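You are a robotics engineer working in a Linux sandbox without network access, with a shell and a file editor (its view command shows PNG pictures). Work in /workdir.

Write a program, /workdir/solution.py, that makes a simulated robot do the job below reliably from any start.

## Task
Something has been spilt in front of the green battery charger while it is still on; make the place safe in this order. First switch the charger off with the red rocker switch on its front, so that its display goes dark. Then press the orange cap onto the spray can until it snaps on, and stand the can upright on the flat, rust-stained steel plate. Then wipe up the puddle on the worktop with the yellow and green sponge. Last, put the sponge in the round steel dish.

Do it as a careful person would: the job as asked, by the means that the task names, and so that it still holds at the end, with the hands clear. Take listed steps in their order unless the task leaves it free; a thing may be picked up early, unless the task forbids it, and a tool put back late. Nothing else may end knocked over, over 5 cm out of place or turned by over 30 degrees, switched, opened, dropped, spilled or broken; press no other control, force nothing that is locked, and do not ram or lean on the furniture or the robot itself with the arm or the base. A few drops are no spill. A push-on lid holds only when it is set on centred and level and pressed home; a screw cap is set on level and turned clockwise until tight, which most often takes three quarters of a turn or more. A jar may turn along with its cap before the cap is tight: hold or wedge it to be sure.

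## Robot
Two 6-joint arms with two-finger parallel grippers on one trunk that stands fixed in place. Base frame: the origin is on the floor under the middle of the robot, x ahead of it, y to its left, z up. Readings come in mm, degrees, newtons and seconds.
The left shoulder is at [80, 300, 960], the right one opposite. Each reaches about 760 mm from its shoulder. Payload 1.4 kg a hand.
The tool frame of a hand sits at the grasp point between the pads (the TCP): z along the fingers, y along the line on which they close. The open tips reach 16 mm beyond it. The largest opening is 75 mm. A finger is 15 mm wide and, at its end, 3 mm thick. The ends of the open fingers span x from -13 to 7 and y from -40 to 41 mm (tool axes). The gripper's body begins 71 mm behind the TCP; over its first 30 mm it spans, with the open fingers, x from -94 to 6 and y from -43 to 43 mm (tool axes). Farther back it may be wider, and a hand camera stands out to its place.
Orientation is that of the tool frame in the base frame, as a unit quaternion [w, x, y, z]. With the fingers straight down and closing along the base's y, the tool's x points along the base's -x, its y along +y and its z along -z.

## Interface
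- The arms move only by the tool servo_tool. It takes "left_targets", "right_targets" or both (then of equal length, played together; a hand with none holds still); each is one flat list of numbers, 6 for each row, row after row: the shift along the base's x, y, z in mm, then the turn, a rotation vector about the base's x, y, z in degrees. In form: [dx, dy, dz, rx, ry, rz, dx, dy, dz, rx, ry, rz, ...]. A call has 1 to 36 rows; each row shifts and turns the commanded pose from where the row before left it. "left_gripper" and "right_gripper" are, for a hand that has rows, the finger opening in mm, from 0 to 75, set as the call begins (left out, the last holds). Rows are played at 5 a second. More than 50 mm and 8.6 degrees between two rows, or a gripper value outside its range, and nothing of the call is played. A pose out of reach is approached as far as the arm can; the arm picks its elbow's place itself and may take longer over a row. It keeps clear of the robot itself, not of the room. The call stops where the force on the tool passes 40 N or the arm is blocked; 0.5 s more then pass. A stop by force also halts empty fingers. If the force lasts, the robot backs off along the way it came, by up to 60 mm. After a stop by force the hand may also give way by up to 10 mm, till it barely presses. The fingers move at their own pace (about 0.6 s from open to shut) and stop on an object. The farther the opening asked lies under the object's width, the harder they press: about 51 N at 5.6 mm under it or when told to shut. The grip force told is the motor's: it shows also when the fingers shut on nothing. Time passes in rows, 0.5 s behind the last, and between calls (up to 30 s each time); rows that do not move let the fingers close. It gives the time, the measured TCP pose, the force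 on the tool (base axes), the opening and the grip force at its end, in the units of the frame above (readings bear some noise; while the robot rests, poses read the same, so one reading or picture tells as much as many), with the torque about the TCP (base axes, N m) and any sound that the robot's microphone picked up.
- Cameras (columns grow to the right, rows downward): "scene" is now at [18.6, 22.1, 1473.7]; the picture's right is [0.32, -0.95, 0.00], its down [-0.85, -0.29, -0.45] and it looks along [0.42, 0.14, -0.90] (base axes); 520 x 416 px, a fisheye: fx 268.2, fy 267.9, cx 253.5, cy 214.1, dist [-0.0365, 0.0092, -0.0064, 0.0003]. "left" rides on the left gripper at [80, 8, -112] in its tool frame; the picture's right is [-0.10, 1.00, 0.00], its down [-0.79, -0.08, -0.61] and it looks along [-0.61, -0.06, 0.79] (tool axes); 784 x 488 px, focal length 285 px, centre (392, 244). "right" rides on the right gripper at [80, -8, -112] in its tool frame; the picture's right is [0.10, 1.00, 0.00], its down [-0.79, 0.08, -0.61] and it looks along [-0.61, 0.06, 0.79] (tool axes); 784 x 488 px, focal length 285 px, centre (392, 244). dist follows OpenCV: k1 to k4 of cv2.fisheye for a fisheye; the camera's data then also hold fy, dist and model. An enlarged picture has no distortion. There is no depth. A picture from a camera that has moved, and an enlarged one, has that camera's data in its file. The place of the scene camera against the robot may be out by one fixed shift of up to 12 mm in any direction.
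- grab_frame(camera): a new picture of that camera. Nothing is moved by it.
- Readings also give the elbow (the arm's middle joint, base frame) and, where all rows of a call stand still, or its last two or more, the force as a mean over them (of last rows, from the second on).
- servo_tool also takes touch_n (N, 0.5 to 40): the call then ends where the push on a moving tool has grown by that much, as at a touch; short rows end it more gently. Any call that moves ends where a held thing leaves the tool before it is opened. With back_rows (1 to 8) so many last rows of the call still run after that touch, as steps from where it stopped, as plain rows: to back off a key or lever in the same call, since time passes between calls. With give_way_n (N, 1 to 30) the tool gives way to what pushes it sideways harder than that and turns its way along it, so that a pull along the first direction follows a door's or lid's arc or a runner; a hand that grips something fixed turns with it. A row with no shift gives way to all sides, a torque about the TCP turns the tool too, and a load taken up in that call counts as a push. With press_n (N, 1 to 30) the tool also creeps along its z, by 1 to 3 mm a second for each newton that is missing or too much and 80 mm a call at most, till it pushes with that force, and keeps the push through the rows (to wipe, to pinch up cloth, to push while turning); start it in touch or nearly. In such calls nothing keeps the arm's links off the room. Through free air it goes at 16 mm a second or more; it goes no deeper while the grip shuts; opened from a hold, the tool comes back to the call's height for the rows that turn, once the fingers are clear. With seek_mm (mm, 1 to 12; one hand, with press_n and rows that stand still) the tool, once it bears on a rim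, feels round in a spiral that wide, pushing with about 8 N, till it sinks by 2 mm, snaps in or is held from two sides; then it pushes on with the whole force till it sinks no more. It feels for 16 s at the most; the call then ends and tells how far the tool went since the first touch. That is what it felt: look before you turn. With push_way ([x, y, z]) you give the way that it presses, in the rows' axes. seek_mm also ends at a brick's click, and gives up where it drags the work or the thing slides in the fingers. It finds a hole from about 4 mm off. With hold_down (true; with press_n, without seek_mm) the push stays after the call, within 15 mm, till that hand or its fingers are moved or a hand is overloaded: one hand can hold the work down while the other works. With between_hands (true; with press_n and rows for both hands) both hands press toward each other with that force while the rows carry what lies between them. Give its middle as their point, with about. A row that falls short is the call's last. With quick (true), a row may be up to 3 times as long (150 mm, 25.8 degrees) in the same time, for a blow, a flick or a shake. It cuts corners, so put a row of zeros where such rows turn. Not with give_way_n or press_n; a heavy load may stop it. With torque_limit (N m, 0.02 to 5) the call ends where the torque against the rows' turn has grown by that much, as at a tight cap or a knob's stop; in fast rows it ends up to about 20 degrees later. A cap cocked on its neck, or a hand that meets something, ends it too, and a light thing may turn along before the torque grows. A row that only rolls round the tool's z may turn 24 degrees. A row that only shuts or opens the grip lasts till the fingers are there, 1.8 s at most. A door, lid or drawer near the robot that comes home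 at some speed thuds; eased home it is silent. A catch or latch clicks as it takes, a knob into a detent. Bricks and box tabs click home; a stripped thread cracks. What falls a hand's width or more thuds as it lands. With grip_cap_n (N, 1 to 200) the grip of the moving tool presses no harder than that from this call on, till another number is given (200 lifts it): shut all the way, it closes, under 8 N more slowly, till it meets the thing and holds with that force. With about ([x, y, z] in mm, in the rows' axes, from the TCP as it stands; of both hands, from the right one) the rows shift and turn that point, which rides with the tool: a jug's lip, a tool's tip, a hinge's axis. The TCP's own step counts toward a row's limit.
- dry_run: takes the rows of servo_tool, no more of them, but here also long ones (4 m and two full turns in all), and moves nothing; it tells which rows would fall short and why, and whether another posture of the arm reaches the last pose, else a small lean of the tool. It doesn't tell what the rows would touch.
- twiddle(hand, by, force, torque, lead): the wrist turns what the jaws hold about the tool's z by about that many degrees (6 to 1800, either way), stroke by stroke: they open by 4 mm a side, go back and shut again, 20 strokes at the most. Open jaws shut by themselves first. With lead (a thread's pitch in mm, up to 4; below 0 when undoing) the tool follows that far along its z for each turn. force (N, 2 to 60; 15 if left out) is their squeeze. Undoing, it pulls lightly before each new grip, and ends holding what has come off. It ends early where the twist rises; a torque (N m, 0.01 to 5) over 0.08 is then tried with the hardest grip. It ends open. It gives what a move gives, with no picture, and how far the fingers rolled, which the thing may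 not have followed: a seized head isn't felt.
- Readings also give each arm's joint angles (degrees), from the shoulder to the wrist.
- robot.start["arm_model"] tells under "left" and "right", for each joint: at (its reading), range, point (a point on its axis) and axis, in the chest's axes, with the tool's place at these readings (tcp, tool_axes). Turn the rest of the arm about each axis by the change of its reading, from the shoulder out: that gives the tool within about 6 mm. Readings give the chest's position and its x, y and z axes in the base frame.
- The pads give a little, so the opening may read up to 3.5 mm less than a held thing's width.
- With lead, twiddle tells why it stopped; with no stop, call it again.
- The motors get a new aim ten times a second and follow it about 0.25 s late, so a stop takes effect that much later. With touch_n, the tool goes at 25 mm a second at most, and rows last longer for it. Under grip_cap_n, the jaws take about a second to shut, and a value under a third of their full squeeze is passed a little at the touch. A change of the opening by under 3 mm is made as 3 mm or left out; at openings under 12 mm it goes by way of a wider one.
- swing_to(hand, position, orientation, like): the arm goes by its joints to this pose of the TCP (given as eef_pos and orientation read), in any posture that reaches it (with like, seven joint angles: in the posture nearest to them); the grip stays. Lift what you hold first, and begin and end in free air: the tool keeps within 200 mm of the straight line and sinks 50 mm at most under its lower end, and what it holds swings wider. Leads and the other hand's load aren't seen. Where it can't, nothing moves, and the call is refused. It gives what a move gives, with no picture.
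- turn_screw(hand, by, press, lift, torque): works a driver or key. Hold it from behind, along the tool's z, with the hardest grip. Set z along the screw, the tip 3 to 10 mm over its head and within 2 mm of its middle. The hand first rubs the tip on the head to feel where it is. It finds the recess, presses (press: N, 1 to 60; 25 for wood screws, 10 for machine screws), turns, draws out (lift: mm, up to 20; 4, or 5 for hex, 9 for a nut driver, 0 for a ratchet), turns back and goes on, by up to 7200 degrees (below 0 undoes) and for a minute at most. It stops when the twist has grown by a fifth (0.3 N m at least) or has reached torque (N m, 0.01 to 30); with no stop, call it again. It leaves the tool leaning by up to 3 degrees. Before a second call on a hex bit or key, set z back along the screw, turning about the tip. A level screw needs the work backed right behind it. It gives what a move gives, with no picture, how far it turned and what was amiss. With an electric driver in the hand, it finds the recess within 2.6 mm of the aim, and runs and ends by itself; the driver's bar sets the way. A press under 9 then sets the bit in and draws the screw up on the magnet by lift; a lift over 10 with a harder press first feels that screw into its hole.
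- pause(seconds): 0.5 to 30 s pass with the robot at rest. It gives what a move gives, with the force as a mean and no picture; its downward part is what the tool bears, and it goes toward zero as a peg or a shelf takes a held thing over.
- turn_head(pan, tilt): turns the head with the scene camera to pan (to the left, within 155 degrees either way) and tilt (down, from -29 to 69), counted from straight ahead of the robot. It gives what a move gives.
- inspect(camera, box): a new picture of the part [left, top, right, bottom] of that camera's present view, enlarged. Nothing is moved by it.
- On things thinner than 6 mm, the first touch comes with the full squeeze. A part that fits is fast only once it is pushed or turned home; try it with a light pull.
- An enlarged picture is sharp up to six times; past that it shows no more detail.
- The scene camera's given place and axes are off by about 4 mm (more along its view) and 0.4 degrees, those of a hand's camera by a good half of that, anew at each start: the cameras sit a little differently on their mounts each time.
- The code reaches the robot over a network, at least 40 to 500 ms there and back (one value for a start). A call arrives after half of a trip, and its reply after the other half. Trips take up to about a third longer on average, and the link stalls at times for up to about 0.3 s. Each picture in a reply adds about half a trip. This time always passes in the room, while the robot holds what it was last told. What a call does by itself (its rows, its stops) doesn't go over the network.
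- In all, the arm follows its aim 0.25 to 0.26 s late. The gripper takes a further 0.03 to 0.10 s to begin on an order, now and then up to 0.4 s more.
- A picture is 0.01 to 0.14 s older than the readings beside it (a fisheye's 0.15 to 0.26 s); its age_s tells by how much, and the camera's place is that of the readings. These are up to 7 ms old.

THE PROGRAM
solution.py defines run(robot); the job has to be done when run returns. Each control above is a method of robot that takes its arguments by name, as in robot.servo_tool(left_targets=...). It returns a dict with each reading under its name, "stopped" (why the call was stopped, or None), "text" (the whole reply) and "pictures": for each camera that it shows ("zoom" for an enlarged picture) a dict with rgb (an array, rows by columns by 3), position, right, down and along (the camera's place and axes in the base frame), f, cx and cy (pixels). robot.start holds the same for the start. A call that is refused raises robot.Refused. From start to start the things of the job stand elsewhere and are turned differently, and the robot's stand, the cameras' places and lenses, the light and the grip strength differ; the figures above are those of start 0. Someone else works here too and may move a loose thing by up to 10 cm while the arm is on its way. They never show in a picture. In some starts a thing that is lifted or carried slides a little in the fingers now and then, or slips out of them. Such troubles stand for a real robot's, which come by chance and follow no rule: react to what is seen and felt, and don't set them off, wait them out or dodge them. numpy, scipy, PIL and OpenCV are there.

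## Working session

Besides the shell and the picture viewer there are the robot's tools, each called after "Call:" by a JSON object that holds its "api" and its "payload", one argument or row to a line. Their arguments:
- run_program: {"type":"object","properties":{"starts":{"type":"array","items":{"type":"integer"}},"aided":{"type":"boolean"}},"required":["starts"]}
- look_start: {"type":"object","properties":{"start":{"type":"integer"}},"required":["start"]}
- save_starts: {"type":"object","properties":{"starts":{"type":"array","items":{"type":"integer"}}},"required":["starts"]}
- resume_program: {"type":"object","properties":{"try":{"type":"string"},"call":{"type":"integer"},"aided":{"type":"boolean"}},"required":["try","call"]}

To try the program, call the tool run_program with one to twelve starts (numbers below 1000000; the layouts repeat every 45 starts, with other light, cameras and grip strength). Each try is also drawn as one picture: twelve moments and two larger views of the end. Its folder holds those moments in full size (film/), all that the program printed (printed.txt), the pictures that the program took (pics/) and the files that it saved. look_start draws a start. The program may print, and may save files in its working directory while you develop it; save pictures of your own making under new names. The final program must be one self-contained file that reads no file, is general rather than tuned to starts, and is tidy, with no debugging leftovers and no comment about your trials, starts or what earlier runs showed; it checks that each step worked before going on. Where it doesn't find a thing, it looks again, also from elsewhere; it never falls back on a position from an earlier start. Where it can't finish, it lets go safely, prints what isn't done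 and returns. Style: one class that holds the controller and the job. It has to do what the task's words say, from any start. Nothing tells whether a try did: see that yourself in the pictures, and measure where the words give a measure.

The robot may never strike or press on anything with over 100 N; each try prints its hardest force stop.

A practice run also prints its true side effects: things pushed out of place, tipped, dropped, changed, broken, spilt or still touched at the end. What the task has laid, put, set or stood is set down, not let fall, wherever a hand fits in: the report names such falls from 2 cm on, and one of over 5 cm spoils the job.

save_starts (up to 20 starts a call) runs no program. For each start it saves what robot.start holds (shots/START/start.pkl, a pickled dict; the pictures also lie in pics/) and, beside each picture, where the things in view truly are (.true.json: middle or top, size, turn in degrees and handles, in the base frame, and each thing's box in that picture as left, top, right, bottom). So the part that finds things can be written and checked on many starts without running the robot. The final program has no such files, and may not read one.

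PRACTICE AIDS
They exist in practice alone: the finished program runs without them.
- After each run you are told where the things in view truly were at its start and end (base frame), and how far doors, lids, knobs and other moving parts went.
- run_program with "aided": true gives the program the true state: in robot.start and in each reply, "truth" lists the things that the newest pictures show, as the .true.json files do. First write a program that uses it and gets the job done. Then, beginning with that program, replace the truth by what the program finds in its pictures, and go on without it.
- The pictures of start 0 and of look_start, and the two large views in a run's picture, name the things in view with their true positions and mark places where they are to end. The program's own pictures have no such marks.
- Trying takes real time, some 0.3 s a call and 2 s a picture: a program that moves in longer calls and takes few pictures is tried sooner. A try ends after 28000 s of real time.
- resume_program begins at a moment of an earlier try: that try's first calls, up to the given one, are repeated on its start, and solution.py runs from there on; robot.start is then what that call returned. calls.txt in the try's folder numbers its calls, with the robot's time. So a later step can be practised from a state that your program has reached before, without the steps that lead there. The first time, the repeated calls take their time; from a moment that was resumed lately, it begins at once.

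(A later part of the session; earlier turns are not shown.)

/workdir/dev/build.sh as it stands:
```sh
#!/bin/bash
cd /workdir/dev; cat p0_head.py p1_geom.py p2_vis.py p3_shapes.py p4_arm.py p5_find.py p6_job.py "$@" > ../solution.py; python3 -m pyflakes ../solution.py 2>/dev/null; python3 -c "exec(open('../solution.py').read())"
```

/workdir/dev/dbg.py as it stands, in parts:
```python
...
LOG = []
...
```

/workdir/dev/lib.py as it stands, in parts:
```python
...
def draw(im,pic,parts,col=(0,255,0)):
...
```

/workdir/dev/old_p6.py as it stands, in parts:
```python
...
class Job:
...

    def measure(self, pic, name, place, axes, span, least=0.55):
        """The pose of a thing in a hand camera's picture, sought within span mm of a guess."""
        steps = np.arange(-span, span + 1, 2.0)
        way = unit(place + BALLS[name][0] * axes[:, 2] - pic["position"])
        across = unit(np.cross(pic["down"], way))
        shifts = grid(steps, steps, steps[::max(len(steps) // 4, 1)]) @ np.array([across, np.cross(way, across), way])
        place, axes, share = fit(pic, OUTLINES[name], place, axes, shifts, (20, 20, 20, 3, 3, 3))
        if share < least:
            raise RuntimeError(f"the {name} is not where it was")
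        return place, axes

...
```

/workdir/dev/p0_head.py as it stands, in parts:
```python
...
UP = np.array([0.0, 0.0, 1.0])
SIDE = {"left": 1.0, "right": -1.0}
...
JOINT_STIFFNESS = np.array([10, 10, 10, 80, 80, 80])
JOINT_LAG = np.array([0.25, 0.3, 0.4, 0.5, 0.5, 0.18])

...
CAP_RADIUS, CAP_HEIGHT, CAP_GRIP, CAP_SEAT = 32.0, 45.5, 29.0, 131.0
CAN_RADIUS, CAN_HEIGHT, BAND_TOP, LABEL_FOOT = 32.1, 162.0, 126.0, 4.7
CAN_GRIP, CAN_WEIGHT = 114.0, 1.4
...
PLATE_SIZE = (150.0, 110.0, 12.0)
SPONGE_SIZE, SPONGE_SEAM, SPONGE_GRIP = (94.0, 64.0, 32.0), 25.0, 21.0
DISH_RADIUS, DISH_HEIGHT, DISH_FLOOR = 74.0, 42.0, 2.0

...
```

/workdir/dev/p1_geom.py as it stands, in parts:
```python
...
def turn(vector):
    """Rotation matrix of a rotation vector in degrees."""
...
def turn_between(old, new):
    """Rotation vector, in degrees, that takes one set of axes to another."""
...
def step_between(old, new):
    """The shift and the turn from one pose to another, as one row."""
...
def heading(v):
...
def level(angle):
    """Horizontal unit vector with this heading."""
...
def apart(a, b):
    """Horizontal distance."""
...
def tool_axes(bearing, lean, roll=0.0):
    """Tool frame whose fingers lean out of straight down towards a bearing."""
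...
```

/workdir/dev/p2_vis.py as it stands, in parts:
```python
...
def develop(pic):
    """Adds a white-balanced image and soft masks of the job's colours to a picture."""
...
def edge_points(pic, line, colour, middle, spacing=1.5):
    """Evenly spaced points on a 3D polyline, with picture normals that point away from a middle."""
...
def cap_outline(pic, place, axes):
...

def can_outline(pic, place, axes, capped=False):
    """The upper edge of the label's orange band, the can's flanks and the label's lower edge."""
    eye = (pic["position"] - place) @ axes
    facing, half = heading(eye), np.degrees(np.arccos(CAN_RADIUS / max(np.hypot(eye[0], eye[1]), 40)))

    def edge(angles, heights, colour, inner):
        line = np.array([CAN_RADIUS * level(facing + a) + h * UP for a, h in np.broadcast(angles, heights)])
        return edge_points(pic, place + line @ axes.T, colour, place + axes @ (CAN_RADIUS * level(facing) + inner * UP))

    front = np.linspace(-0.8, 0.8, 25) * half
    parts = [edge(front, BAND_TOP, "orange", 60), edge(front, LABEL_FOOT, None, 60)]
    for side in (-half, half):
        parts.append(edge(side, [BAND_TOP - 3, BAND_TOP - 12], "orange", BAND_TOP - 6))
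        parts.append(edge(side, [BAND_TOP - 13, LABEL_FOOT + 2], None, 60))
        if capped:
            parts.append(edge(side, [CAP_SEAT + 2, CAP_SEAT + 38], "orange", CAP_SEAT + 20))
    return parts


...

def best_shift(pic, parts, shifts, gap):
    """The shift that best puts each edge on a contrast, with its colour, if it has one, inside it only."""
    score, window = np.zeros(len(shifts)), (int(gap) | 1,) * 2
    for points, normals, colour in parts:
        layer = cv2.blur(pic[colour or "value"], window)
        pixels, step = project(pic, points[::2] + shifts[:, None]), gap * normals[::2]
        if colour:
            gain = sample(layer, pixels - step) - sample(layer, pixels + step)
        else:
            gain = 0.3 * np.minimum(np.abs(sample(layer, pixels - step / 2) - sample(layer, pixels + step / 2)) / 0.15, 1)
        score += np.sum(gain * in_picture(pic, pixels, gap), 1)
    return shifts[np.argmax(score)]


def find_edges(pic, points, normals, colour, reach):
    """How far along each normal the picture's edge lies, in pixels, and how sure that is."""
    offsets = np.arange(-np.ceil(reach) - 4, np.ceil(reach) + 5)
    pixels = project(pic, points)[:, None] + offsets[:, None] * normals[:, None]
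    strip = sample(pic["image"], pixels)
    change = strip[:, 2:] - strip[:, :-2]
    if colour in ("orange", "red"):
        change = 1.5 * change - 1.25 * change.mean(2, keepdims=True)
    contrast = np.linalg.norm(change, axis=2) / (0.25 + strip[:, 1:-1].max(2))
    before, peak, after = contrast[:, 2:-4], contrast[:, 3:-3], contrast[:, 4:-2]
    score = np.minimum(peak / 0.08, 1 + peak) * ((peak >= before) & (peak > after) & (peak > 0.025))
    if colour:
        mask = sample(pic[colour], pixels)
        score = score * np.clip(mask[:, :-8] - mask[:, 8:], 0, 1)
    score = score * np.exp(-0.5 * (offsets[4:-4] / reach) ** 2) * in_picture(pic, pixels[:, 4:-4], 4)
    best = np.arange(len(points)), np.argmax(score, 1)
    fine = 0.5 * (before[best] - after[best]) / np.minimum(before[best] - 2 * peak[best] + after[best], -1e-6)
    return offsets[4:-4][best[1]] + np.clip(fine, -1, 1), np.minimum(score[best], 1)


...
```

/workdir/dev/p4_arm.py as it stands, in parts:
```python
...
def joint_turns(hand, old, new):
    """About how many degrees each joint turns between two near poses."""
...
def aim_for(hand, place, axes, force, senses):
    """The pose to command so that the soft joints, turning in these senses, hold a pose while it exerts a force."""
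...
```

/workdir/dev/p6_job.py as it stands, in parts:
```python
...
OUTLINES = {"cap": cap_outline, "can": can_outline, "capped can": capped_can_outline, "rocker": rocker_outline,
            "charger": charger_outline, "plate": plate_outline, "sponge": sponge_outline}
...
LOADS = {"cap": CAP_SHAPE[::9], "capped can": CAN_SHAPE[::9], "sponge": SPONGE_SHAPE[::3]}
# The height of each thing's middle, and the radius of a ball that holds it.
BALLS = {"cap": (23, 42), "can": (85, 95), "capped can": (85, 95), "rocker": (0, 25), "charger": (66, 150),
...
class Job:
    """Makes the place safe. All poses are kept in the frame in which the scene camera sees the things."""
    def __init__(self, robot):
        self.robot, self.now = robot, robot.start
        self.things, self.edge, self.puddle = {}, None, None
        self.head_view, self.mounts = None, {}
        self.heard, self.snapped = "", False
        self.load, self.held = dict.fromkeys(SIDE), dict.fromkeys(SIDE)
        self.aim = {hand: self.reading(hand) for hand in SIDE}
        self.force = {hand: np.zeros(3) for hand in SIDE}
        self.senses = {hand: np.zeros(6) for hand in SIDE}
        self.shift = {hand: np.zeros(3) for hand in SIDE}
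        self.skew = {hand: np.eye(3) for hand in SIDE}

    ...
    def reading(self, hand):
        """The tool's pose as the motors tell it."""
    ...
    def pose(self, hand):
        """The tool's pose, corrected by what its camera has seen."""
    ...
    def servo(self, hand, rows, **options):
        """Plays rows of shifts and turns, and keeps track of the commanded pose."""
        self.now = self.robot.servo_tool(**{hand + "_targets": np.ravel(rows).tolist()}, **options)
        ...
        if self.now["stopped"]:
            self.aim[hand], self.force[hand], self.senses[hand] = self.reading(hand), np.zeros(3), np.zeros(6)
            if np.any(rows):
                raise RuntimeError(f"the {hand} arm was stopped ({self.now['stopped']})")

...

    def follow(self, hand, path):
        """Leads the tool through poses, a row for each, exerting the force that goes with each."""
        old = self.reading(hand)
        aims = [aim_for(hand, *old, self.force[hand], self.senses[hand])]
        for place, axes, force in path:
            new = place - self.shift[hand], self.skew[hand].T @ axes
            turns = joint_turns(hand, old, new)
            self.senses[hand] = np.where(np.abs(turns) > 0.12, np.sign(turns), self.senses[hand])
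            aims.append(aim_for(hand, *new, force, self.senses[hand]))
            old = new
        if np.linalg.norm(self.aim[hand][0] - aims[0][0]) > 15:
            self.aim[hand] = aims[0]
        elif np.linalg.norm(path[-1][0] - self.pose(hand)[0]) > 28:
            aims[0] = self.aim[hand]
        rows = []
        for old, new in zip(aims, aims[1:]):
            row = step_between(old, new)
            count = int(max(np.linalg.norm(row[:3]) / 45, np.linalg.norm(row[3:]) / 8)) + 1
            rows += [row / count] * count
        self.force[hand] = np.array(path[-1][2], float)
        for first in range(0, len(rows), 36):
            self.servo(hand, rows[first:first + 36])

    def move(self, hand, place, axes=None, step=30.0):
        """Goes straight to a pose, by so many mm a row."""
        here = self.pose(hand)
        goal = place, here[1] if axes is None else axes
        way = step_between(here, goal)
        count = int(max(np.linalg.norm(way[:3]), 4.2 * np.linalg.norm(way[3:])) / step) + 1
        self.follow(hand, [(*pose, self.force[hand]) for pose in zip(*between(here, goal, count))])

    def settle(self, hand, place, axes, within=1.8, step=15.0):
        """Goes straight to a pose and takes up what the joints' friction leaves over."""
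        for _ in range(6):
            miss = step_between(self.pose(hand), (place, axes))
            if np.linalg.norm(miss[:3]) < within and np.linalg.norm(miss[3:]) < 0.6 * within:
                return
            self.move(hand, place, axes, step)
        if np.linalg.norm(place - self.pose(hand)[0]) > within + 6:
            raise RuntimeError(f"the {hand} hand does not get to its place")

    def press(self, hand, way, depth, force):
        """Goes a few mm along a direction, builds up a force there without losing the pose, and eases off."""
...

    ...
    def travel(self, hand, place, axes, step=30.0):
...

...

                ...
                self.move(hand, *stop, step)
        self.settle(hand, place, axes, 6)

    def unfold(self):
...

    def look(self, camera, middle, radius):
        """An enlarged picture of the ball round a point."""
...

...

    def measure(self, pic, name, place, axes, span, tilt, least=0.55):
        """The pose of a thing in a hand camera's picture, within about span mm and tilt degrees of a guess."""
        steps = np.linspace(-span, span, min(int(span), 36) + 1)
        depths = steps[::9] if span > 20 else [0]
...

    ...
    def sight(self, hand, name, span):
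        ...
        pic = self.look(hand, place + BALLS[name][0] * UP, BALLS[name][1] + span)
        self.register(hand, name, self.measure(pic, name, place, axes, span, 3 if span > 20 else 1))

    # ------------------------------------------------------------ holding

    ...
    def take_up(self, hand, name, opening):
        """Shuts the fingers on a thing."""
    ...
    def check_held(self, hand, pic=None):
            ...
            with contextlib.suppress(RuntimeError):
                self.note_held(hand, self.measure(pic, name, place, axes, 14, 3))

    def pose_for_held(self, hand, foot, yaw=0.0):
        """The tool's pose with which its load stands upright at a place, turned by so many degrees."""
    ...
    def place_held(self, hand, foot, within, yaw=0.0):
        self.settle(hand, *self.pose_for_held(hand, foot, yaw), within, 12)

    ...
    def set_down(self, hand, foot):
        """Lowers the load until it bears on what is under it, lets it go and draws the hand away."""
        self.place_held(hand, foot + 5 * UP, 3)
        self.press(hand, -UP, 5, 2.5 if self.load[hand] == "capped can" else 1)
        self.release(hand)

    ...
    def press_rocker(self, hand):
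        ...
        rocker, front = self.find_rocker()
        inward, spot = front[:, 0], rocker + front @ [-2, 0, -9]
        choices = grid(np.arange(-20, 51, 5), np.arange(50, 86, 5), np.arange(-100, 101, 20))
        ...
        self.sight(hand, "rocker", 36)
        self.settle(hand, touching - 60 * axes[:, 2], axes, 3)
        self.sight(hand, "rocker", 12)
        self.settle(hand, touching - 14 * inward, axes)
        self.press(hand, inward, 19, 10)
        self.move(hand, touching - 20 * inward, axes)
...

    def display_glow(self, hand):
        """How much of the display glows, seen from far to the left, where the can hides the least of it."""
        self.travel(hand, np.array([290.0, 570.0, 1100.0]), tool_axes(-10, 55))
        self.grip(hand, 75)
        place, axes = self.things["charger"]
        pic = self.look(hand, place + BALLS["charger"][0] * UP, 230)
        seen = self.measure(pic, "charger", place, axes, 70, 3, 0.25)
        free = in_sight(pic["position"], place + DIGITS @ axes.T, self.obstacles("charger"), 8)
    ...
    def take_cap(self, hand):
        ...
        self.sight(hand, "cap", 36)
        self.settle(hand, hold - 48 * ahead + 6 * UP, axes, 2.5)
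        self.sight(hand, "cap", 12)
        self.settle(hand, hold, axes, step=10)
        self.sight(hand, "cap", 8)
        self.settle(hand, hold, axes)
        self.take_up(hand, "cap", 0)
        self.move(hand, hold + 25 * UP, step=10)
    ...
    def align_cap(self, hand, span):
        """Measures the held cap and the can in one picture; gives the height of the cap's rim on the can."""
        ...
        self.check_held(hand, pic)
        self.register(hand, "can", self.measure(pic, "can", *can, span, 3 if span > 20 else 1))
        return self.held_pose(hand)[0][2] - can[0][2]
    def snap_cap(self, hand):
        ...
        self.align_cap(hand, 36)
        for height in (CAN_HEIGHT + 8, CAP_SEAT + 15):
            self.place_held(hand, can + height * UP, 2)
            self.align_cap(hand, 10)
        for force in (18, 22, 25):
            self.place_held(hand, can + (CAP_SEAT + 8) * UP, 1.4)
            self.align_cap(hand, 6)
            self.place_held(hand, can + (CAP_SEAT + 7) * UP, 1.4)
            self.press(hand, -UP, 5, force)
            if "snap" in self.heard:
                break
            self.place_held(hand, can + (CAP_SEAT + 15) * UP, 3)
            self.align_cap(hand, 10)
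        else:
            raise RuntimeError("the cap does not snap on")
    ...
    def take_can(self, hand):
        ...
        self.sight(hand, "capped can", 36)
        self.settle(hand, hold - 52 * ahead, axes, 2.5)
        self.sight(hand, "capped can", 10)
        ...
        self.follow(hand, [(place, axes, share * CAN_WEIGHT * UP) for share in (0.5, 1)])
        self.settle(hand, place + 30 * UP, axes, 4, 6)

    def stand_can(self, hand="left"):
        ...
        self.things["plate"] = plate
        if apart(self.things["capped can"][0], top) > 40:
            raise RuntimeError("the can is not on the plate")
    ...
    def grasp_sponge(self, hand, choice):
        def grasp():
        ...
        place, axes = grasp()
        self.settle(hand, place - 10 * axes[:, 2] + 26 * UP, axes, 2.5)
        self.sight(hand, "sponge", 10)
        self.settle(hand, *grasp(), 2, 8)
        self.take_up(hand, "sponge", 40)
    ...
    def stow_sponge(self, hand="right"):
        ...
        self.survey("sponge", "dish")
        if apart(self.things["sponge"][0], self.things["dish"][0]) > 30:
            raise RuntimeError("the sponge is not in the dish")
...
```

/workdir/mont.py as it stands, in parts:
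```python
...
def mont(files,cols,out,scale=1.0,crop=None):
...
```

Call:
{"api": "run_program", "payload": {
  "starts": [3,1,12,30,7]
}}

```text
start 3: the program ran to its end; ended at 50 s after 28 calls; force stops 0; side effects: sponge was laid on the spill, not wiped over it; picture: runs/021_start3/film.png
truly, at the start (base frame, mm): charger switch middle [719.0, 180.0, 979.0], turned to 12.0 degrees (shut -12.0, open 12.0); brake cleaner can middle [649.0, 251.0, 991.0], turned -175.0 degrees; steel plate middle [620.0, 365.0, 916.0], turned 0.0 degrees; sponge middle [546.0, -320.0, 926.0]; steel parts dish middle [687.0, -293.0, 931.0], turned -90.0 degrees; lid middle [600.0, 140.0, 933.0], turned -90.0 degrees; eighth drawer middle [710.0, -505.0, 757.0], slid to 0.0 (shut 0.0, open 420.0); battery charger middle [800.0, 240.0, 997.0], turned -90.0 degrees; seventh drawer middle [710.0, 49.0, 757.0], slid to 0.0 (shut 0.0, open 420.0); socket case lid middle [671.0, 634.0, 920.0], turned to -0.0 degrees (shut 180.0, open 0.0); red charger lead middle [817.0, 187.0, 921.0]; black charger lead middle [830.0, 236.0, 915.0]; sixth drawer middle [710.0, 580.0, 757.0], slid to 0.0 (shut 0.0, open 420.0)
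truly, at the end (base frame, mm): charger switch middle [719.0, 180.0, 979.0], turned to 12.0 degrees (shut -12.0, open 12.0); brake cleaner can middle [649.0, 251.0, 991.0], turned -175.0 degrees; steel plate middle [620.0, 365.0, 916.0], turned 0.0 degrees; sponge middle [546.0, -320.0, 926.0]; steel parts dish middle [687.0, -293.0, 931.0], turned -90.0 degrees
truly, parts that move: charger switch turns from -12 (shut) to 12 (open) degrees: 12 at the start, 12 to 12 on the way, 12 at the end; eighth drawer slides from 0 (shut) to 420 (open) mm: 0 at the start, 0 to 0 on the way, 0 at the end; seventh drawer slides from 0 (shut) to 420 (open) mm: 0 at the start, 0 to 0 on the way, 0 at the end; socket case lid turns from 180 (shut) to 0 (open) degrees: -0 at the start, -0 to -0 on the way, -0 at the end; sixth drawer slides from 0 (shut) to 420 (open) mm: 0 at the start, 0 to 0 on the way, 0 at the end
[  0.2    0.28 -19.02 -36.78 -18.24   0.11] [0.42 0.31 0.58 0.5  0.23 0.2 ] [ 0.32  0.33  7.24 13.1   7.36  0.12] [0.3  0.59 0.54 0.57 0.26 0.41]

start 1: the program ran to its end; ended at 51 s after 28 calls; force stops 0; side effects: sponge was laid on the spill, not wiped over it; picture: runs/021_start1/film.png
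truly, at the start (base frame, mm): charger switch middle [669.0, 180.0, 979.0], turned to 12.0 degrees (shut -12.0, open 12.0); brake cleaner can middle [560.0, 242.0, 991.0], turned 26.0 degrees; steel plate middle [540.0, 380.0, 916.0], turned -1.0 degrees; sponge middle [510.0, -319.0, 926.0]; steel parts dish middle [660.0, -280.0, 931.0], turned -90.0 degrees; lid middle [550.0, 140.0, 933.0], turned -90.0 degrees; battery charger middle [750.0, 240.0, 997.0], turned -90.0 degrees; seventh drawer middle [660.0, 49.0, 757.0], slid to 0.0 (shut 0.0, open 420.0); red charger lead middle [767.0, 187.0, 921.0]; black charger lead middle [780.0, 236.0, 915.0]; socket case lid middle [621.0, 634.0, 920.0], turned to -0.0 degrees (shut 180.0, open 0.0); sixth drawer middle [660.0, 580.0, 757.0], slid to 0.0 (shut 0.0, open 420.0); eighth drawer middle [660.0, -505.0, 757.0], slid to 0.0 (shut 0.0, open 420.0); black charger clamp middle [755.0, 33.0, 919.0], turned 180.0 degrees
truly, at the end (base frame, mm): charger switch middle [669.0, 180.0, 979.0], turned to 12.0 degrees (shut -12.0, open 12.0); brake cleaner can middle [560.0, 242.0, 991.0], turned 26.0 degrees; steel plate middle [540.0, 380.0, 916.0], turned -1.0 degrees; sponge middle [510.0, -319.0, 926.0]; steel parts dish middle [660.0, -280.0, 931.0], turned -90.0 degrees
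truly, parts that move: charger switch turns from -12 (shut) to 12 (open) degrees: 12 at the start, 12 to 12 on the way, 12 at the end; seventh drawer slides from 0 (shut) to 420 (open) mm: 0 at the start, 0 to 0 on the way, 0 at the end; socket case lid turns from 180 (shut) to 0 (open) degrees: -0 at the start, -0 to -0 on the way, -0 at the end; sixth drawer slides from 0 (shut) to 420 (open) mm: 0 at the start, 0 to 0 on the way, 0 at the end; eighth drawer slides from 0 (shut) to 420 (open) mm: 0 at the start, 0 to 0 on the way, 0 at the end; air switch turns from -12 (shut) to 12 (open) degrees: -12 at the start, -12 to -12 on the way, -12 at the end
[ 0.23  0.5  36.15 69.75 34.4   0.15] [0.57 0.66 0.33 0.27 0.07 0.42] [ 0.3   0.08  9.7  18.57  9.41  0.02] [0.43 0.5  0.62 0.58 0.28 0.34]

start 12: the program ran to its end; ended at 50 s after 28 calls; force stops 0; side effects: sponge was laid on the spill, not wiped over it; picture: runs/021_start12/film.png
truly, at the start (base frame, mm): charger switch middle [669.0, 230.0, 979.0], turned to 12.0 degrees (shut -12.0, open 12.0); brake cleaner can middle [511.0, 286.0, 991.0], turned -48.0 degrees; steel plate middle [570.0, 415.0, 916.0], turned 0.0 degrees; sponge middle [506.0, -172.0, 926.0]; steel parts dish middle [665.0, -269.0, 931.0], turned -77.0 degrees; lid middle [550.0, 190.0, 933.0], turned -90.0 degrees; eighth drawer middle [660.0, -455.0, 757.0], slid to 0.0 (shut 0.0, open 420.0); air chuck middle [775.0, -442.0, 919.0], turned -180.0 degrees; seventh drawer middle [660.0, 99.0, 757.0], slid to 0.0 (shut 0.0, open 420.0); air hose middle [841.0, -275.0, 916.0]
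truly, at the end (base frame, mm): charger switch middle [669.0, 230.0, 979.0], turned to 12.0 degrees (shut -12.0, open 12.0); brake cleaner can middle [511.0, 286.0, 991.0], turned -48.0 degrees; steel plate middle [570.0, 415.0, 916.0], turned 0.0 degrees; sponge middle [506.0, -172.0, 926.0]; steel parts dish middle [665.0, -269.0, 931.0], turned -77.0 degrees
truly, parts that move: charger switch turns from -12 (shut) to 12 (open) degrees: 12 at the start, 12 to 12 on the way, 12 at the end; eighth drawer slides from 0 (shut) to 420 (open) mm: 0 at the start, 0 to 0 on the way, 0 at the end; seventh drawer slides from 0 (shut) to 420 (open) mm: 0 at the start, 0 to 0 on the way, 0 at the end; air switch turns from -12 (shut) to 12 (open) degrees: -12 at the start, -12 to -12 on the way, -12 at the end; boost switch turns from -12 (shut) to 12 (open) degrees: -12 at the start, -12 to -12 on the way, -12 at the end
[ 0.16  0.25 -2.11 -4.76 -2.35  0.08] [0.46 0.59 0.54 0.52 0.36 0.42] [0.35 0.09 3.43 6.21 3.46 0.07] [0.17 0.31 0.67 0.59 0.35 0.2 ]

start 30: the program ran to its end; ended at 57 s after 28 calls; force stops 0; side effects: sponge was laid on the spill, not wiped over it; picture: runs/021_start30/film.png
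truly, at the start (base frame, mm): charger switch middle [669.0, 180.0, 979.0], turned to 12.0 degrees (shut -12.0, open 12.0); brake cleaner can middle [588.0, 236.0, 991.0], turned 153.0 degrees; steel plate middle [550.0, 369.0, 916.0], turned -5.0 degrees; sponge middle [519.0, -221.0, 926.0]; steel parts dish middle [660.0, -280.0, 931.0], turned -90.0 degrees; lid middle [550.0, 140.0, 933.0], turned -90.0 degrees; battery charger middle [750.0, 240.0, 997.0], turned -90.0 degrees; seventh drawer middle [660.0, 49.0, 757.0], slid to 0.0 (shut 0.0, open 420.0); red charger lead middle [767.0, 187.0, 921.0]; black charger lead middle [780.0, 236.0, 915.0]; socket case lid middle [621.0, 634.0, 920.0], turned to -0.0 degrees (shut 180.0, open 0.0); sixth drawer middle [660.0, 580.0, 757.0], slid to 0.0 (shut 0.0, open 420.0); eighth drawer middle [660.0, -505.0, 757.0], slid to 0.0 (shut 0.0, open 420.0); black charger clamp middle [755.0, 33.0, 919.0], turned 180.0 degrees
truly, at the end (base frame, mm): charger switch middle [669.0, 180.0, 979.0], turned to 12.0 degrees (shut -12.0, open 12.0); brake cleaner can middle [588.0, 236.0, 991.0], turned 153.0 degrees; steel plate middle [550.0, 369.0, 916.0], turned -5.0 degrees; sponge middle [519.0, -221.0, 926.0]; steel parts dish middle [660.0, -280.0, 931.0], turned -90.0 degrees; socket case lid middle [621.0, 634.0, 920.0], turned to -0.0 degrees (shut 180.0, open 0.0)
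truly, parts that move: charger switch turns from -12 (shut) to 12 (open) degrees: 12 at the start, 12 to 12 on the way, 12 at the end; seventh drawer slides from 0 (shut) to 420 (open) mm: 0 at the start, 0 to 0 on the way, 0 at the end; socket case lid turns from 180 (shut) to 0 (open) degrees: -0 at the start, -0 to -0 on the way, -0 at the end; sixth drawer slides from 0 (shut) to 420 (open) mm: 0 at the start, 0 to 0 on the way, 0 at the end; eighth drawer slides from 0 (shut) to 420 (open) mm: 0 at the start, 0 to 0 on the way, 0 at the end; air switch turns from -12 (shut) to 12 (open) degrees: -12 at the start, -12 to -12 on the way, -12 at the end; boost switch turns from -12 (shut) to 12 (open) degrees: -12 at the start, -12 to -12 on the way, -12 at the end
[ 0.14  0.4   7.27 13.59  6.66  0.11] [0.34 0.42 0.55 0.54 0.28 0.18] [ 0.4   0.08 12.72 20.55 11.11 -0.03] [0.41 0.33 0.41 0.36 0.13 0.19]

start 7: the program ran to its end; ended at 50 s after 28 calls; force stops 0; side effects: sponge was laid on the spill, not wiped over it; picture: runs/021_start7/film.png
truly, at the start (base frame, mm): charger switch middle [619.0, 130.0, 979.0], turned to 12.0 degrees (shut -12.0, open 12.0); brake cleaner can middle [524.0, 200.0, 991.0], turned 101.0 degrees; steel plate middle [528.0, 327.0, 916.0], turned 179.0 degrees; sponge middle [458.0, -275.0, 926.0]; steel parts dish middle [525.0, -417.0, 931.0], turned -176.0 degrees; lid middle [500.0, 90.0, 933.0], turned -90.0 degrees; socket case lid middle [571.0, 584.0, 920.0], turned to -0.0 degrees (shut 180.0, open 0.0); sixth drawer middle [610.0, 530.0, 757.0], slid to 0.0 (shut 0.0, open 420.0); eighth drawer middle [610.0, -555.0, 757.0], slid to 0.0 (shut 0.0, open 420.0); battery charger middle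 [700.0, 190.0, 997.0], turned -90.0 degrees; black charger lead middle [730.0, 186.0, 915.0]; red charger lead middle [717.0, 137.0, 921.0]; seventh drawer middle [610.0, -1.0, 757.0], slid to 0.0 (shut 0.0, open 420.0)
truly, at the end (base frame, mm): charger switch middle [619.0, 130.0, 979.0], turned to 12.0 degrees (shut -12.0, open 12.0); brake cleaner can middle [524.0, 200.0, 991.0], turned 101.0 degrees; steel plate middle [528.0, 327.0, 916.0], turned 179.0 degrees; sponge middle [458.0, -275.0, 926.0]; steel parts dish middle [525.0, -417.0, 931.0], turned -176.0 degrees; socket case lid middle [571.0, 584.0, 920.0], turned to -0.0 degrees (shut 180.0, open 0.0)
truly, parts that move: charger switch turns from -12 (shut) to 12 (open) degrees: 12 at the start, 12 to 12 on the way, 12 at the end; socket case lid turns from 180 (shut) to 0 (open) degrees: -0 at the start, -0 to -0 on the way, -0 at the end; sixth drawer slides from 0 (shut) to 420 (open) mm: 0 at the start, 0 to 0 on the way, 0 at the end; eighth drawer slides from 0 (shut) to 420 (open) mm: 0 at the start, 0 to 0 on the way, 0 at the end; seventh drawer slides from 0 (shut) to 420 (open) mm: 0 at the start, 0 to 0 on the way, 0 at the end; air switch turns from -12 (shut) to 12 (open) degrees: -12 at the start, -12 to -12 on the way, -12 at the end; boost switch turns from -12 (shut) to 12 (open) degrees: -12 at the start, -12 to -12 on the way, -12 at the end
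[ 0.23  0.31 -0.36 -1.56 -0.44  0.06] [0.39 0.38 0.59 0.6  0.29 0.24] [  0.18   0.29 -27.58 -54.6  -26.04   0.17] [ 0.19  0.05  0.34  0.38  0.1  -0.01]
```

```bash
cd /workdir; python3 - <<'E'
def sub(p, pairs):
    s=open(p).read()
    for a,b in pairs:
        assert s.count(a)==1,(s.count(a),a)
        s=s.replace(a,b)
    open(p,'w').write(s)
sub('dev/p0_head.py',[("74.0, 42.0, 2.0","74.0, 42.0, 14.0"),("[0.25, 0.3, 0.4, 0.5, 0.5, 0.18]","[0.25, 0.3, 0.45, 0.45, 0.4, 0.18]")])
s=open('dev/p2_vis.py').read()
a=s.index('def can_outline'); b=s.index('def best_shift')
s=s[:a]+'''def can_outline(pic, place, axes):
    """The upper edge of the label's orange band and the can's flanks."""
    eye = (pic["position"] - place) @ axes
    facing, half = heading(eye), np.degrees(np.arccos(CAN_RADIUS / max(np.hypot(eye[0], eye[1]), 40)))

    def edge(angles, heights, colour, inner):
        line = np.array([CAN_RADIUS * level(facing + a) + h * UP for a, h in np.broadcast(angles, heights)])
        return edge_points(pic, place + line @ axes.T, colour, place + axes @ (CAN_RADIUS * level(facing) + inner * UP))

    parts = [edge(np.linspace(-0.8, 0.8, 25) * half, BAND_TOP, "orange", 60)]
    for side in (-half, half):
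        parts.append(edge(side, [BAND_TOP - 3, BAND_TOP - 12], "orange", BAND_TOP - 6))
        parts.append(edge(side, [BAND_TOP - 13, 6], None, 60))
    return parts


def capped_can_outline(pic, place, axes):
    """The can with its cap, which the hand hides from its own camera when it is near."""
    in_view = apart(pic["position"], place) > 218
    return can_outline(pic, place, axes) + in_view * cap_outline(pic, place + CAP_SEAT * axes[:, 2], axes)


'''+s[b:]
open('dev/p2_vis.py','w').write(s)
sub('dev/p0_head.py',[("CAN_RADIUS, CAN_HEIGHT, BAND_TOP, LABEL_FOOT = 32.1, 162.0, 126.0, 4.7","CAN_RADIUS, CAN_HEIGHT, BAND_TOP = 32.1, 162.0, 126.0")])
E
cat > dev/an10.py <<'E'
exec(open('dev/lib.py').read()); exec(open('dev/p6_job.py').read())
j=Job.__new__(Job); ims=[]
_fit=fit
def fit(*a):
    global LAST
    LAST=_fit(*a); return LAST
for f in sorted(sum([glob.glob(a) for a in sys.argv[1:]],[])):
    pic,name,place,axes,a,k=pickle.load(open(f,'rb')); pic=develop(pic); span=a[0]
    s=f'{f[5:-4]} sp{span} d{apart(pic["position"],place):.0f}'
    for tilt in (3,1):
        j.measure(pic,name,place,axes,span,tilt,0); p,ax,share=LAST
        h=126*('can' in name)
        s+=f' | {p+h*ax[:,2]-place-h*axes[:,2]} {turn_between(axes,ax)[:2]} {share:.2f}'
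        if tilt==3:
            im=pic['rgb'][...,::-1].copy(); draw(im,pic,OUTLINES[name](pic,p,ax)); ims.append(im[::-1,::-1])
    print(' '.join(s.split()))
mont(ims[:16],4,'v/m1.png',0.45)
E
python3 dev/an10.py 'runs/020_start*/fit*cappedcan.pkl' 'runs/013_start0/fit*capped can.pkl'
```

```text
013_start0/fit15_capped can sp36 d242 | [ 3.9 -2.2 -4.2] [0.2 3.6] 0.69 | [ 4.1 -2.2 -4. ] [0.1 3.2] 0.69
013_start0/fit16_capped can sp10 d190 | [1.3 4.5 2. ] [0.1 0.1] 0.86 | [1.3 4.5 2. ] [0.1 0. ] 0.86
013_start0/fit17_capped can sp6 d137 | [4.1 0.9 3.6] [-0.1 4.6] 0.78 | [2.9 0.9 3.8] [-0.2 3.7] 0.75
013_start0/fit18_capped can sp14 d137 | [ 1.1 1.7 -0.7] [-0.3 2. ] 0.92 | [ 0.7 1.7 -0.5] [-0.3 1.6] 0.90
013_start0/fit19_capped can sp14 d137 | [-0.7 -0.1 0.3] [0.2 0.1] 0.63 | [-0.8 -0.1 0.3] [0.2 0. ] 0.63
020_start1/fit36_cappedcan sp36 d237 | [17. 4.2 4.4] [-0.2 -5.1] 0.60 | [17.6 4.2 4.5] [-0.2 -4.7] 0.55
020_start1/fit37_cappedcan sp10 d188 | [-2.9 0. 0.9] [-0.3 -1.5] 0.98 | [-2.4 -0. 0.7] [-0.2 -1.1] 0.98
020_start1/fit38_cappedcan sp14 d136 | [-0.6 -0.8 0.8] [-0.3 -0.4] 0.94 | [-0.5 -0.8 0.8] [-0.3 -0.4] 0.94
020_start1/fit39_cappedcan sp14 d137 | [5.1 0.9 1.1] [-0.5 0.4] 0.82 | [5. 0.9 1.1] [-0.4 0.4] 0.82
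020_start2/fit29_cappedcan sp36 d238 | [ 4.2 0.8 -4. ] [0.3 3. ] 0.72 | [ 4.2 0.8 -3.9] [0.3 2.8] 0.69
020_start2/fit30_cappedcan sp10 d190 | [-3.5 -0. 2. ] [-0.2 1.8] 0.92 | [-4.1 -0. 2.2] [-0.2 1.2] 0.92
020_start2/fit31_cappedcan sp14 d137 | [ 0.8 -1. 0.3] [0.2 1.3] 0.96 | [ 0.7 -0.9 0.3] [0.1 1.1] 0.96
020_start2/fit32_cappedcan sp14 d137 | [0.1 1.1 0.4] [-0. 0.1] 0.94 | [0.1 1.1 0.4] [-0. 0.] 0.94
020_start3/fit41_cappedcan sp36 d238 | [ 6.1 -2.7 0.4] [-1.3 -3.3] 0.59 | [ 6. -2.7 0.4] [-1.3 -3.1] 0.61
020_start3/fit42_cappedcan sp10 d188 | [ 0.7 -0.3 3.2] [2.4 7.2] 0.83 | [-11.5 3.5 5.1] [0.5 0.9] 0.51
020_start3/fit43_cappedcan sp14 d136 | [2.4 1.7 8.8] [-0.7 -0.4] 0.59 | [2.5 1.6 8.6] [-0.6 -0.1] 0.61
020_start3/fit44_cappedcan sp14 d135 | [2. 1.2 8.2] [-0.4 0.3] 0.61 | [1.9 1.2 8.3] [-0.4 0.2] 0.61
```

View /workdir/v/m1.png

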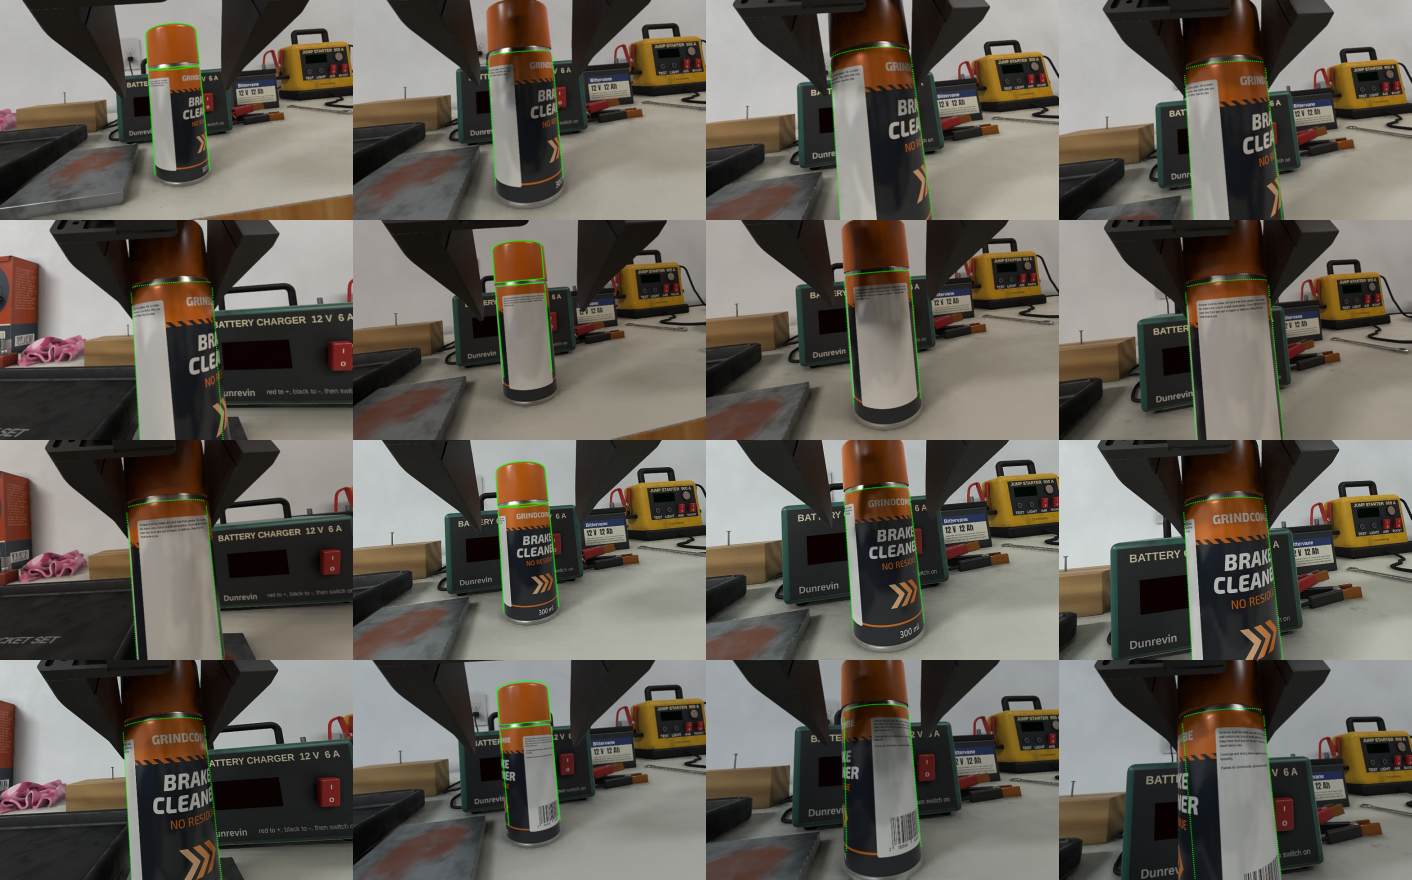

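```bash
cd /workdir; cat > dev/ed.py <<'E'
def sub(p, pairs):
    p='/workdir/dev/'+p; s=open(p).read()
    for a,b in pairs:
        assert s.count(a)==1,(s.count(a),a)
        s=s.replace(a,b)
    open(p,'w').write(s)
def between(p, start, end, new):
    p='/workdir/dev/'+p; s=open(p).read(); a=s.index(start); b=s.index(end,a+1) if end else len(s)
    open(p,'w').write(s[:a]+new+s[b:])
E
python3 - <<'E'
exec(open('dev/ed.py').read())
sub('p2_vis.py',[("np.minimum(score[best], 1)\n","np.minimum(score[best], 1) * (1 if colour else 0.2)\n"),("gain = 0.3 * np.minimum(","gain = 0.12 * np.minimum(")])
between('p6_job.py','    def follow(','    def press(','''    def follow(self, hand, path):
        """Leads the tool through poses, a row for each, exerting the force that goes with each."""
        old, aims, bias = self.reading(hand), [self.aim[hand]], self.bias[hand]
        for place, axes, force in path:
            new = place - self.shift[hand], self.skew[hand].T @ axes
            self.senses[hand] = np.clip(self.senses[hand] + joint_turns(hand, old, new) / 0.3, -1, 1)
            aims.append(aim_for(hand, new[0] + bias[:3], turn(bias[3:]) @ new[1], force, self.senses[hand]))
            old = new
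        rows = []
        for old, new in zip(aims, aims[1:]):
            row = step_between(old, new)
            count = int(max(np.linalg.norm(row[:3]) / 45, np.linalg.norm(row[3:]) / 8)) + 1
            rows += [row / count] * count
        self.force[hand] = np.array(path[-1][2], float)
        for first in range(0, len(rows), 36):
            self.servo(hand, rows[first:first + 36])

    def line(self, hand, start, goal, step):
        """The straight path between two poses, by so many mm a row."""
        way = step_between(start, goal)
        count = int(max(np.linalg.norm(way[:3]), 4.2 * np.linalg.norm(way[3:])) / step) + 1
        return [(*pose, self.force[hand]) for pose in zip(*between(start, goal, count))]

    def move(self, hand, place, axes=None, step=30.0):
        here = self.pose(hand)
        self.follow(hand, self.line(hand, here, (place, here[1] if axes is None else axes), step))

    def settle(self, hand, place, axes, way, within=1.8, step=15.0):
        """Comes to a pose along a direction; on a miss it comes again the same way, so that friction acts the same."""
        run_up = place - 14 * way, axes
        for _ in range(4):
            path = self.line(hand, self.pose(hand), run_up, step)
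            self.follow(hand, path + self.line(hand, run_up, (place, axes), 6))
            miss = step_between(self.pose(hand), (place, axes))
            if np.linalg.norm(miss[:3]) < within and np.linalg.norm(miss[3:]) < 0.6 * within:
                return
            self.bias[hand] = np.clip(self.bias[hand] + 0.9 * miss, -BIAS_LIMIT, BIAS_LIMIT)
        if np.linalg.norm(miss[:3]) > within + 7:
            raise RuntimeError(f"the {hand} hand does not get to its place")

''')
sub('p0_head.py',[("JOINT_LAG = np.array([0.25, 0.3, 0.45, 0.45, 0.4, 0.18])\n","JOINT_LAG = np.array([0.25, 0.3, 0.45, 0.45, 0.4, 0.18])\nBIAS_LIMIT = np.array([16, 16, 20, 3, 3, 3])\n")])
sub('p6_job.py',[
("        self.shift = {hand","        self.bias = {hand: np.zeros(6) for hand in SIDE}\n        self.shift = {hand"),
("self.reading(hand), np.zeros(3), np.zeros(6)\n","self.reading(hand), np.zeros(3), np.zeros(6)\n            self.bias[hand] = np.zeros(6)\n"),
("        self.settle(hand, place, axes, 6)\n","        if np.linalg.norm(step_between(self.pose(hand), (place, axes)) * [1, 1, 1, 2, 2, 2]) > 8:\n            self.settle(hand, place, axes, np.zeros(3), 8)\n"),
('''def measure(self, pic, name, place, axes, span, tilt, least=0.55):
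        """The pose of a thing in a hand camera's picture, within about span mm and tilt degrees of a guess."""
''','''def measure(self, pic, name, place, axes, span, least=0.55):
        """The pose of a thing in a hand camera's picture, sought within span mm of a guess."""
        tilt = TILT_SLACK.get(name, 3) * (1 if span > 12 else 0.4)
'''),
("span, 3 if span > 20 else 1))\n\n    # ---","span))\n\n    # ---"),
("*can, span, 3 if span > 20 else 1))","*can, span))"),
("axes, 14, 3))","axes, 14))"),
("axes, 70, 3, 0.25)","axes, 100, 0.25)"),
("tool_axes(-10, 55))","tool_axes(-15, 66))"),
("BALLS[\"charger\"][0] * UP, 230)","BALLS[\"charger\"][0] * UP, 250)"),
("# The height of each thing's middle,","# By how many degrees a picture may put a thing's lean right, where its outline tells little of that.\nTILT_SLACK = {\"can\": 1.0, \"capped can\": 0.4}\n# The height of each thing's middle,"),
("self.settle(hand, *self.pose_for_held(hand, foot, yaw), within, 12)","self.settle(hand, *self.pose_for_held(hand, foot, yaw), -UP, within, 12)"),
('''self.place_held(hand, foot + 5 * UP, 3)
        self.press(hand, -UP, 5,''','''self.place_held(hand, foot + 10 * UP, 3.5)
        self.press(hand, -UP, 10,'''),
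("rocker + front @ [-2, 0, -9]","rocker + front @ [-2, 0, -10]"),
("self.settle(hand, touching - 60 * axes[:, 2], axes, 3)","self.settle(hand, touching - 60 * axes[:, 2], axes, axes[:, 2], 4)"),
('''self.settle(hand, touching - 14 * inward, axes)
        self.press(hand, inward, 19, 10)''','''self.settle(hand, touching - 10 * inward, axes, inward)
        self.press(hand, inward, 15, 10)'''),
("hold - 48 * ahead + 6 * UP, axes, 2.5)","hold - 48 * ahead + 6 * UP, axes, ahead, 4)"),
('''        self.settle(hand, hold, axes, step=10)
        self.sight(hand, "cap", 8)
        self.settle(hand, hold, axes)
''','''        self.settle(hand, hold, axes, ahead, step=10)
        self.sight(hand, "cap", 8)
        if np.linalg.norm(hold - self.pose(hand)[0]) > 2:
            self.settle(hand, hold, axes, ahead)
'''),
("hold - 52 * ahead, axes, 2.5)","hold - 52 * ahead, axes, ahead, 3)"),
('''self.settle(hand, hold, axes, step=10)
        self.take_up(hand, "capped can"''','''self.settle(hand, hold, axes, ahead, 2.2, 10)
        self.take_up(hand, "capped can"'''),
("self.settle(hand, place + 30 * UP, axes, 4, 6)","self.settle(hand, place + 30 * UP, axes, np.zeros(3), 6, 6)"),
("+ 26 * UP, axes, 2.5)","+ 26 * UP, axes, -UP, 3)"),
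("self.settle(hand, *grasp(), 2, 8)","self.settle(hand, *grasp(), -UP, 2.5, 8)"),
('''        for height in (CAN_HEIGHT + 8, CAP_SEAT + 15):
            self.place_held(hand, can + height * UP, 2)
            self.align_cap(hand, 10)
        for force in (18, 22, 25):
            self.place_held(hand, can + (CAP_SEAT + 8) * UP, 1.4)
            self.align_cap(hand, 6)
            self.place_held(hand, can + (CAP_SEAT + 7) * UP, 1.4)
            self.press(hand, -UP, 5, force)
            if "snap" in self.heard:
                break
            self.place_held(hand, can + (CAP_SEAT + 15) * UP, 3)
            self.align_cap(hand, 10)
''','''        self.place_held(hand, can + (CAN_HEIGHT + 6) * UP, 3)
        self.align_cap(hand, 10)
        for force in (18, 22, 25):
            self.place_held(hand, can + (CAP_SEAT + 16) * UP, 2)
            self.align_cap(hand, 10)
            self.place_held(hand, can + (CAP_SEAT + 9) * UP, 1.6)
            self.press(hand, -UP, 7, force)
            if "snap" in self.heard:
                break
'''),
('''        if apart(self.things["capped can"][0], top) > 40:''','''        if apart(self.raised("capped can", PLATE_SIZE[2]), top) > 25:'''),
('''apart(self.things["sponge"][0], self.things["dish"][0]) > 30''','''apart(self.raised("sponge", DISH_FLOOR), self.things["dish"][0]) > 25'''),
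('''    def measure(''','''    def raised(self, name, height):
        """Puts right the place of a thing that stands so high over the worktop."""
        (place, axes), eye = self.things[name], self.head_view["position"]
        self.things[name] = place + (eye - place) * height / (eye[2] - place[2]), axes
        return self.things[name][0]

    def measure('''),
])
sub('dbg.py',[("    def look(","""    def settle(self, hand, place, axes, way, within=1.8, step=15.0):
        n = len(LOG)
        try: super().settle(hand, place, axes, way, within, step)
        finally:
            k = len(LOG) - n; LOG[-1] += ' '.join(f' SETTLE x{k} w{within} miss {step_between(self.pose(hand), (place, axes))} bias {self.bias[hand][:3]}'.split(' ')).replace('  ', ' ')
    def look(""")])
sub('an10.py',[("for tilt in (3,1):","for tilt in (3,):"),("span,tilt,0)","span,0)")])
E
python3 dev/an10.py 'runs/020_start*/fit*can.pkl' 'runs/013_start0/fit*capped can.pkl'; dev/build.sh dbg.py; python3 dev/an8.py | cut -c1-260
```

```text
013_start0/fit15_capped can sp36 d242 | [ 9.3 -2.5 -2.1] [0. 0.3] 0.66
013_start0/fit16_capped can sp10 d190 | [1.3 4.6 2.1] [0. 0.] 0.90
013_start0/fit17_capped can sp6 d137 | [4. 1.2 6. ] [0.1 0. ] 0.69
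013_start0/fit18_capped can sp14 d137 | [0.8 1.6 0.3] [-0.1 0.2] 0.86
013_start0/fit19_capped can sp14 d137 | [0.9 0.4 0.4] [0.2 0.1] 0.73
020_start1/fit23_can sp36 d181 | [-2.4 -2.3 -0.2] [-1.6 -0.4] 1.00
020_start1/fit25_can sp10 d134 | [ 1.2 -1.7 0.7] [-0. -0.] 1.00
020_start1/fit27_can sp10 d135 | [ 0.3 -2.3 -1. ] [0. 0.2] 1.00
020_start1/fit29_can sp6 d136 | [-0.5 0.2 0.4] [0.1 0. ] 1.00
020_start1/fit36_cappedcan sp36 d237 | [6.2 3.6 0.3] [-0. 0.2] 0.69
020_start1/fit37_cappedcan sp10 d188 | [-1.6 -0.2 0.3] [-0. 0.] 0.98
020_start1/fit38_cappedcan sp14 d136 | [ 0.1 -0.9 0.7] [-0.2 0. ] 0.96
020_start1/fit39_cappedcan sp14 d137 | [4.7 0.7 1.2] [-0.3 0.1] 0.82
020_start2/fit16_can sp36 d182 | [-2.6 -0.2 2.4] [-0.2 -0.9] 0.98
020_start2/fit18_can sp10 d137 | [ 0.5 -2.5 0.2] [-0.1 -0.1] 0.96
020_start2/fit20_can sp10 d136 | [ 0.7 -0.1 -0.6] [-0. 0.1] 1.00
020_start2/fit22_can sp6 d139 | [-0.1 -0.1 0.5] [-0. 0.] 1.00
020_start2/fit29_cappedcan sp36 d238 | [ 8.5 0.7 -2.3] [0.3 0.4] 0.64
020_start2/fit30_cappedcan sp10 d190 | [-4.4 -0.2 2.8] [-0.1 0. ] 0.94
020_start2/fit31_cappedcan sp14 d137 | [ 0.1 -0.8 0.7] [0.1 0.3] 0.96
020_start2/fit32_cappedcan sp14 d137 | [0.3 1.1 0.4] [-0. 0.1] 0.94
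020_start3/fit23_can sp36 d181 | [-5.9 -5.2 2.3] [-0.8 -0.8] 1.00
020_start3/fit28_can sp36 d183 | [ -6.4 3.2 -10.2] [1.6 0.7] 0.99
020_start3/fit30_can sp10 d135 | [1.4 0.6 1.6] [ 0.1 -0. ] 1.00
020_start3/fit32_can sp10 d136 | [ 1.2 1.3 -0.7] [-0.2 0.2] 1.00
020_start3/fit34_can sp6 d136 | [-0.2 -0.4 0.9] [0. 0.1] 1.00
020_start3/fit41_cappedcan sp36 d238 | [ 7.3 -2.9 -1.5] [-0.3 0.3] 0.60
020_start3/fit42_cappedcan sp10 d188 | [-11.6 3.7 5.6] [0. 0.] 0.51
020_start3/fit43_cappedcan sp14 d136 | [1.9 1.8 8.3] [-0.4 0.1] 0.61
020_start3/fit44_cappedcan sp14 d135 | [-1.7 1.8 7.6] [-0.4 0.1] 0.63
10 |cap (-9,-2 0.99) (-9,-1 0.98)|can (-8,-1 0.74)|charger (-9,0 0.38 y-1)|plate (-6,4 0.81 y0)|sponge (-8,-3 0.90) (-8,-3 0.98)|dish (-6,-6 0.67)|edge 2.0 wet 1377@[ -95. -261.]
17 |cap (7,-1 1.00) (7,-0 1.00)|can (7,-1 0.87)|charger (6,-1 0.42 y-1)|plate (11,0 0.81 y0)|sponge (8,-0 0.92) (8,-0 0.95)|dish (10,-2 0.70)|edge 18.0 wet 1369@[ -79. -259.]
22 |cap (2,-1 1.00) (2,-1 1.00)|can (3,-1 0.88) (4,-1 0.62)|charger (2,-1 0.38 y-1)|plate (5,2 0.97 y2)|sponge (3,-4 0.94) (3,-3 0.95)|dish (6,-7 0.70)|edge 12.0 wet 1393@[ -84. -261.]
27 |cap (4,-4 1.00) (4,-4 1.00)|can (7,-4 0.86) (7,-4 0.80)|charger (2,-5 0.38 y-1)|plate (8,-1 0.83 y0)|sponge (2,-4 0.95) (1,-4 0.93)|dish (2,-4 0.62)|edge 14.0 wet 1359@[ -84. -263.]
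28 |cap (7,4 1.00) (7,4 1.00)|can (9,4 0.89)|charger (9,5 0.42 y-1)|plate (11,8 0.85 y-9)|sponge (7,1 0.94) (7,1 0.97)|dish (8,-0 0.66)|edge 16.0 wet 1381@[ -80. -257.]
33 |cap (17,8 1.00) (17,7 1.00)|can (20,10 0.82) (21,10 0.52)|charger (25,14 0.40 y-0)|plate (23,16 0.96 y0)|sponge (15,0 0.96)|dish (20,-3 0.64)|edge 26.0 wet 1433@[ -69. -255.]
35 |cap (-12,-9 1.00) (-12,-8 1.00)|can (-14,-11 0.85)|charger (-21,-13 0.34 y0)|plate (-13,-14 0.58 y-0)|sponge (-10,-3 0.97) (-9,-3 0.98)|dish (-12,-0 0.66)|edge 0.0 wet 1284@[ -99. -263.]
39 |cap (2,2 0.71) (2,2 1.00)|can (4,2 0.78) (4,2 0.78)|charger (3,2 0.41 y-1)|plate (6,6 0.99 y0)|sponge (2,-0 0.94)|dish (4,-2 0.62)|edge 12.0 wet 1383@[ -84. -258.]
5 |cap (0,8 1.00) (0,8 1.00)|can (2,10 0.79)|charger (1,11 0.39 y-1)|plate (2,12 0.81 y-10)|sponge (3,4 0.97) (3,4 0.98)|dish (7,2 0.65)|edge 12.0 wet 1414@[ -84. -253.]
9 |cap (3,0 0.67) (3,1 1.00)|can (3,0 0.80) (4,0 0.76)|charger (1,2 0.37 y0)|plate (7,3 0.94 y7)|sponge (5,1 0.92)|dish (8,1 0.64)|edge 14.0 wet 1376@[ -82. -258.]
```

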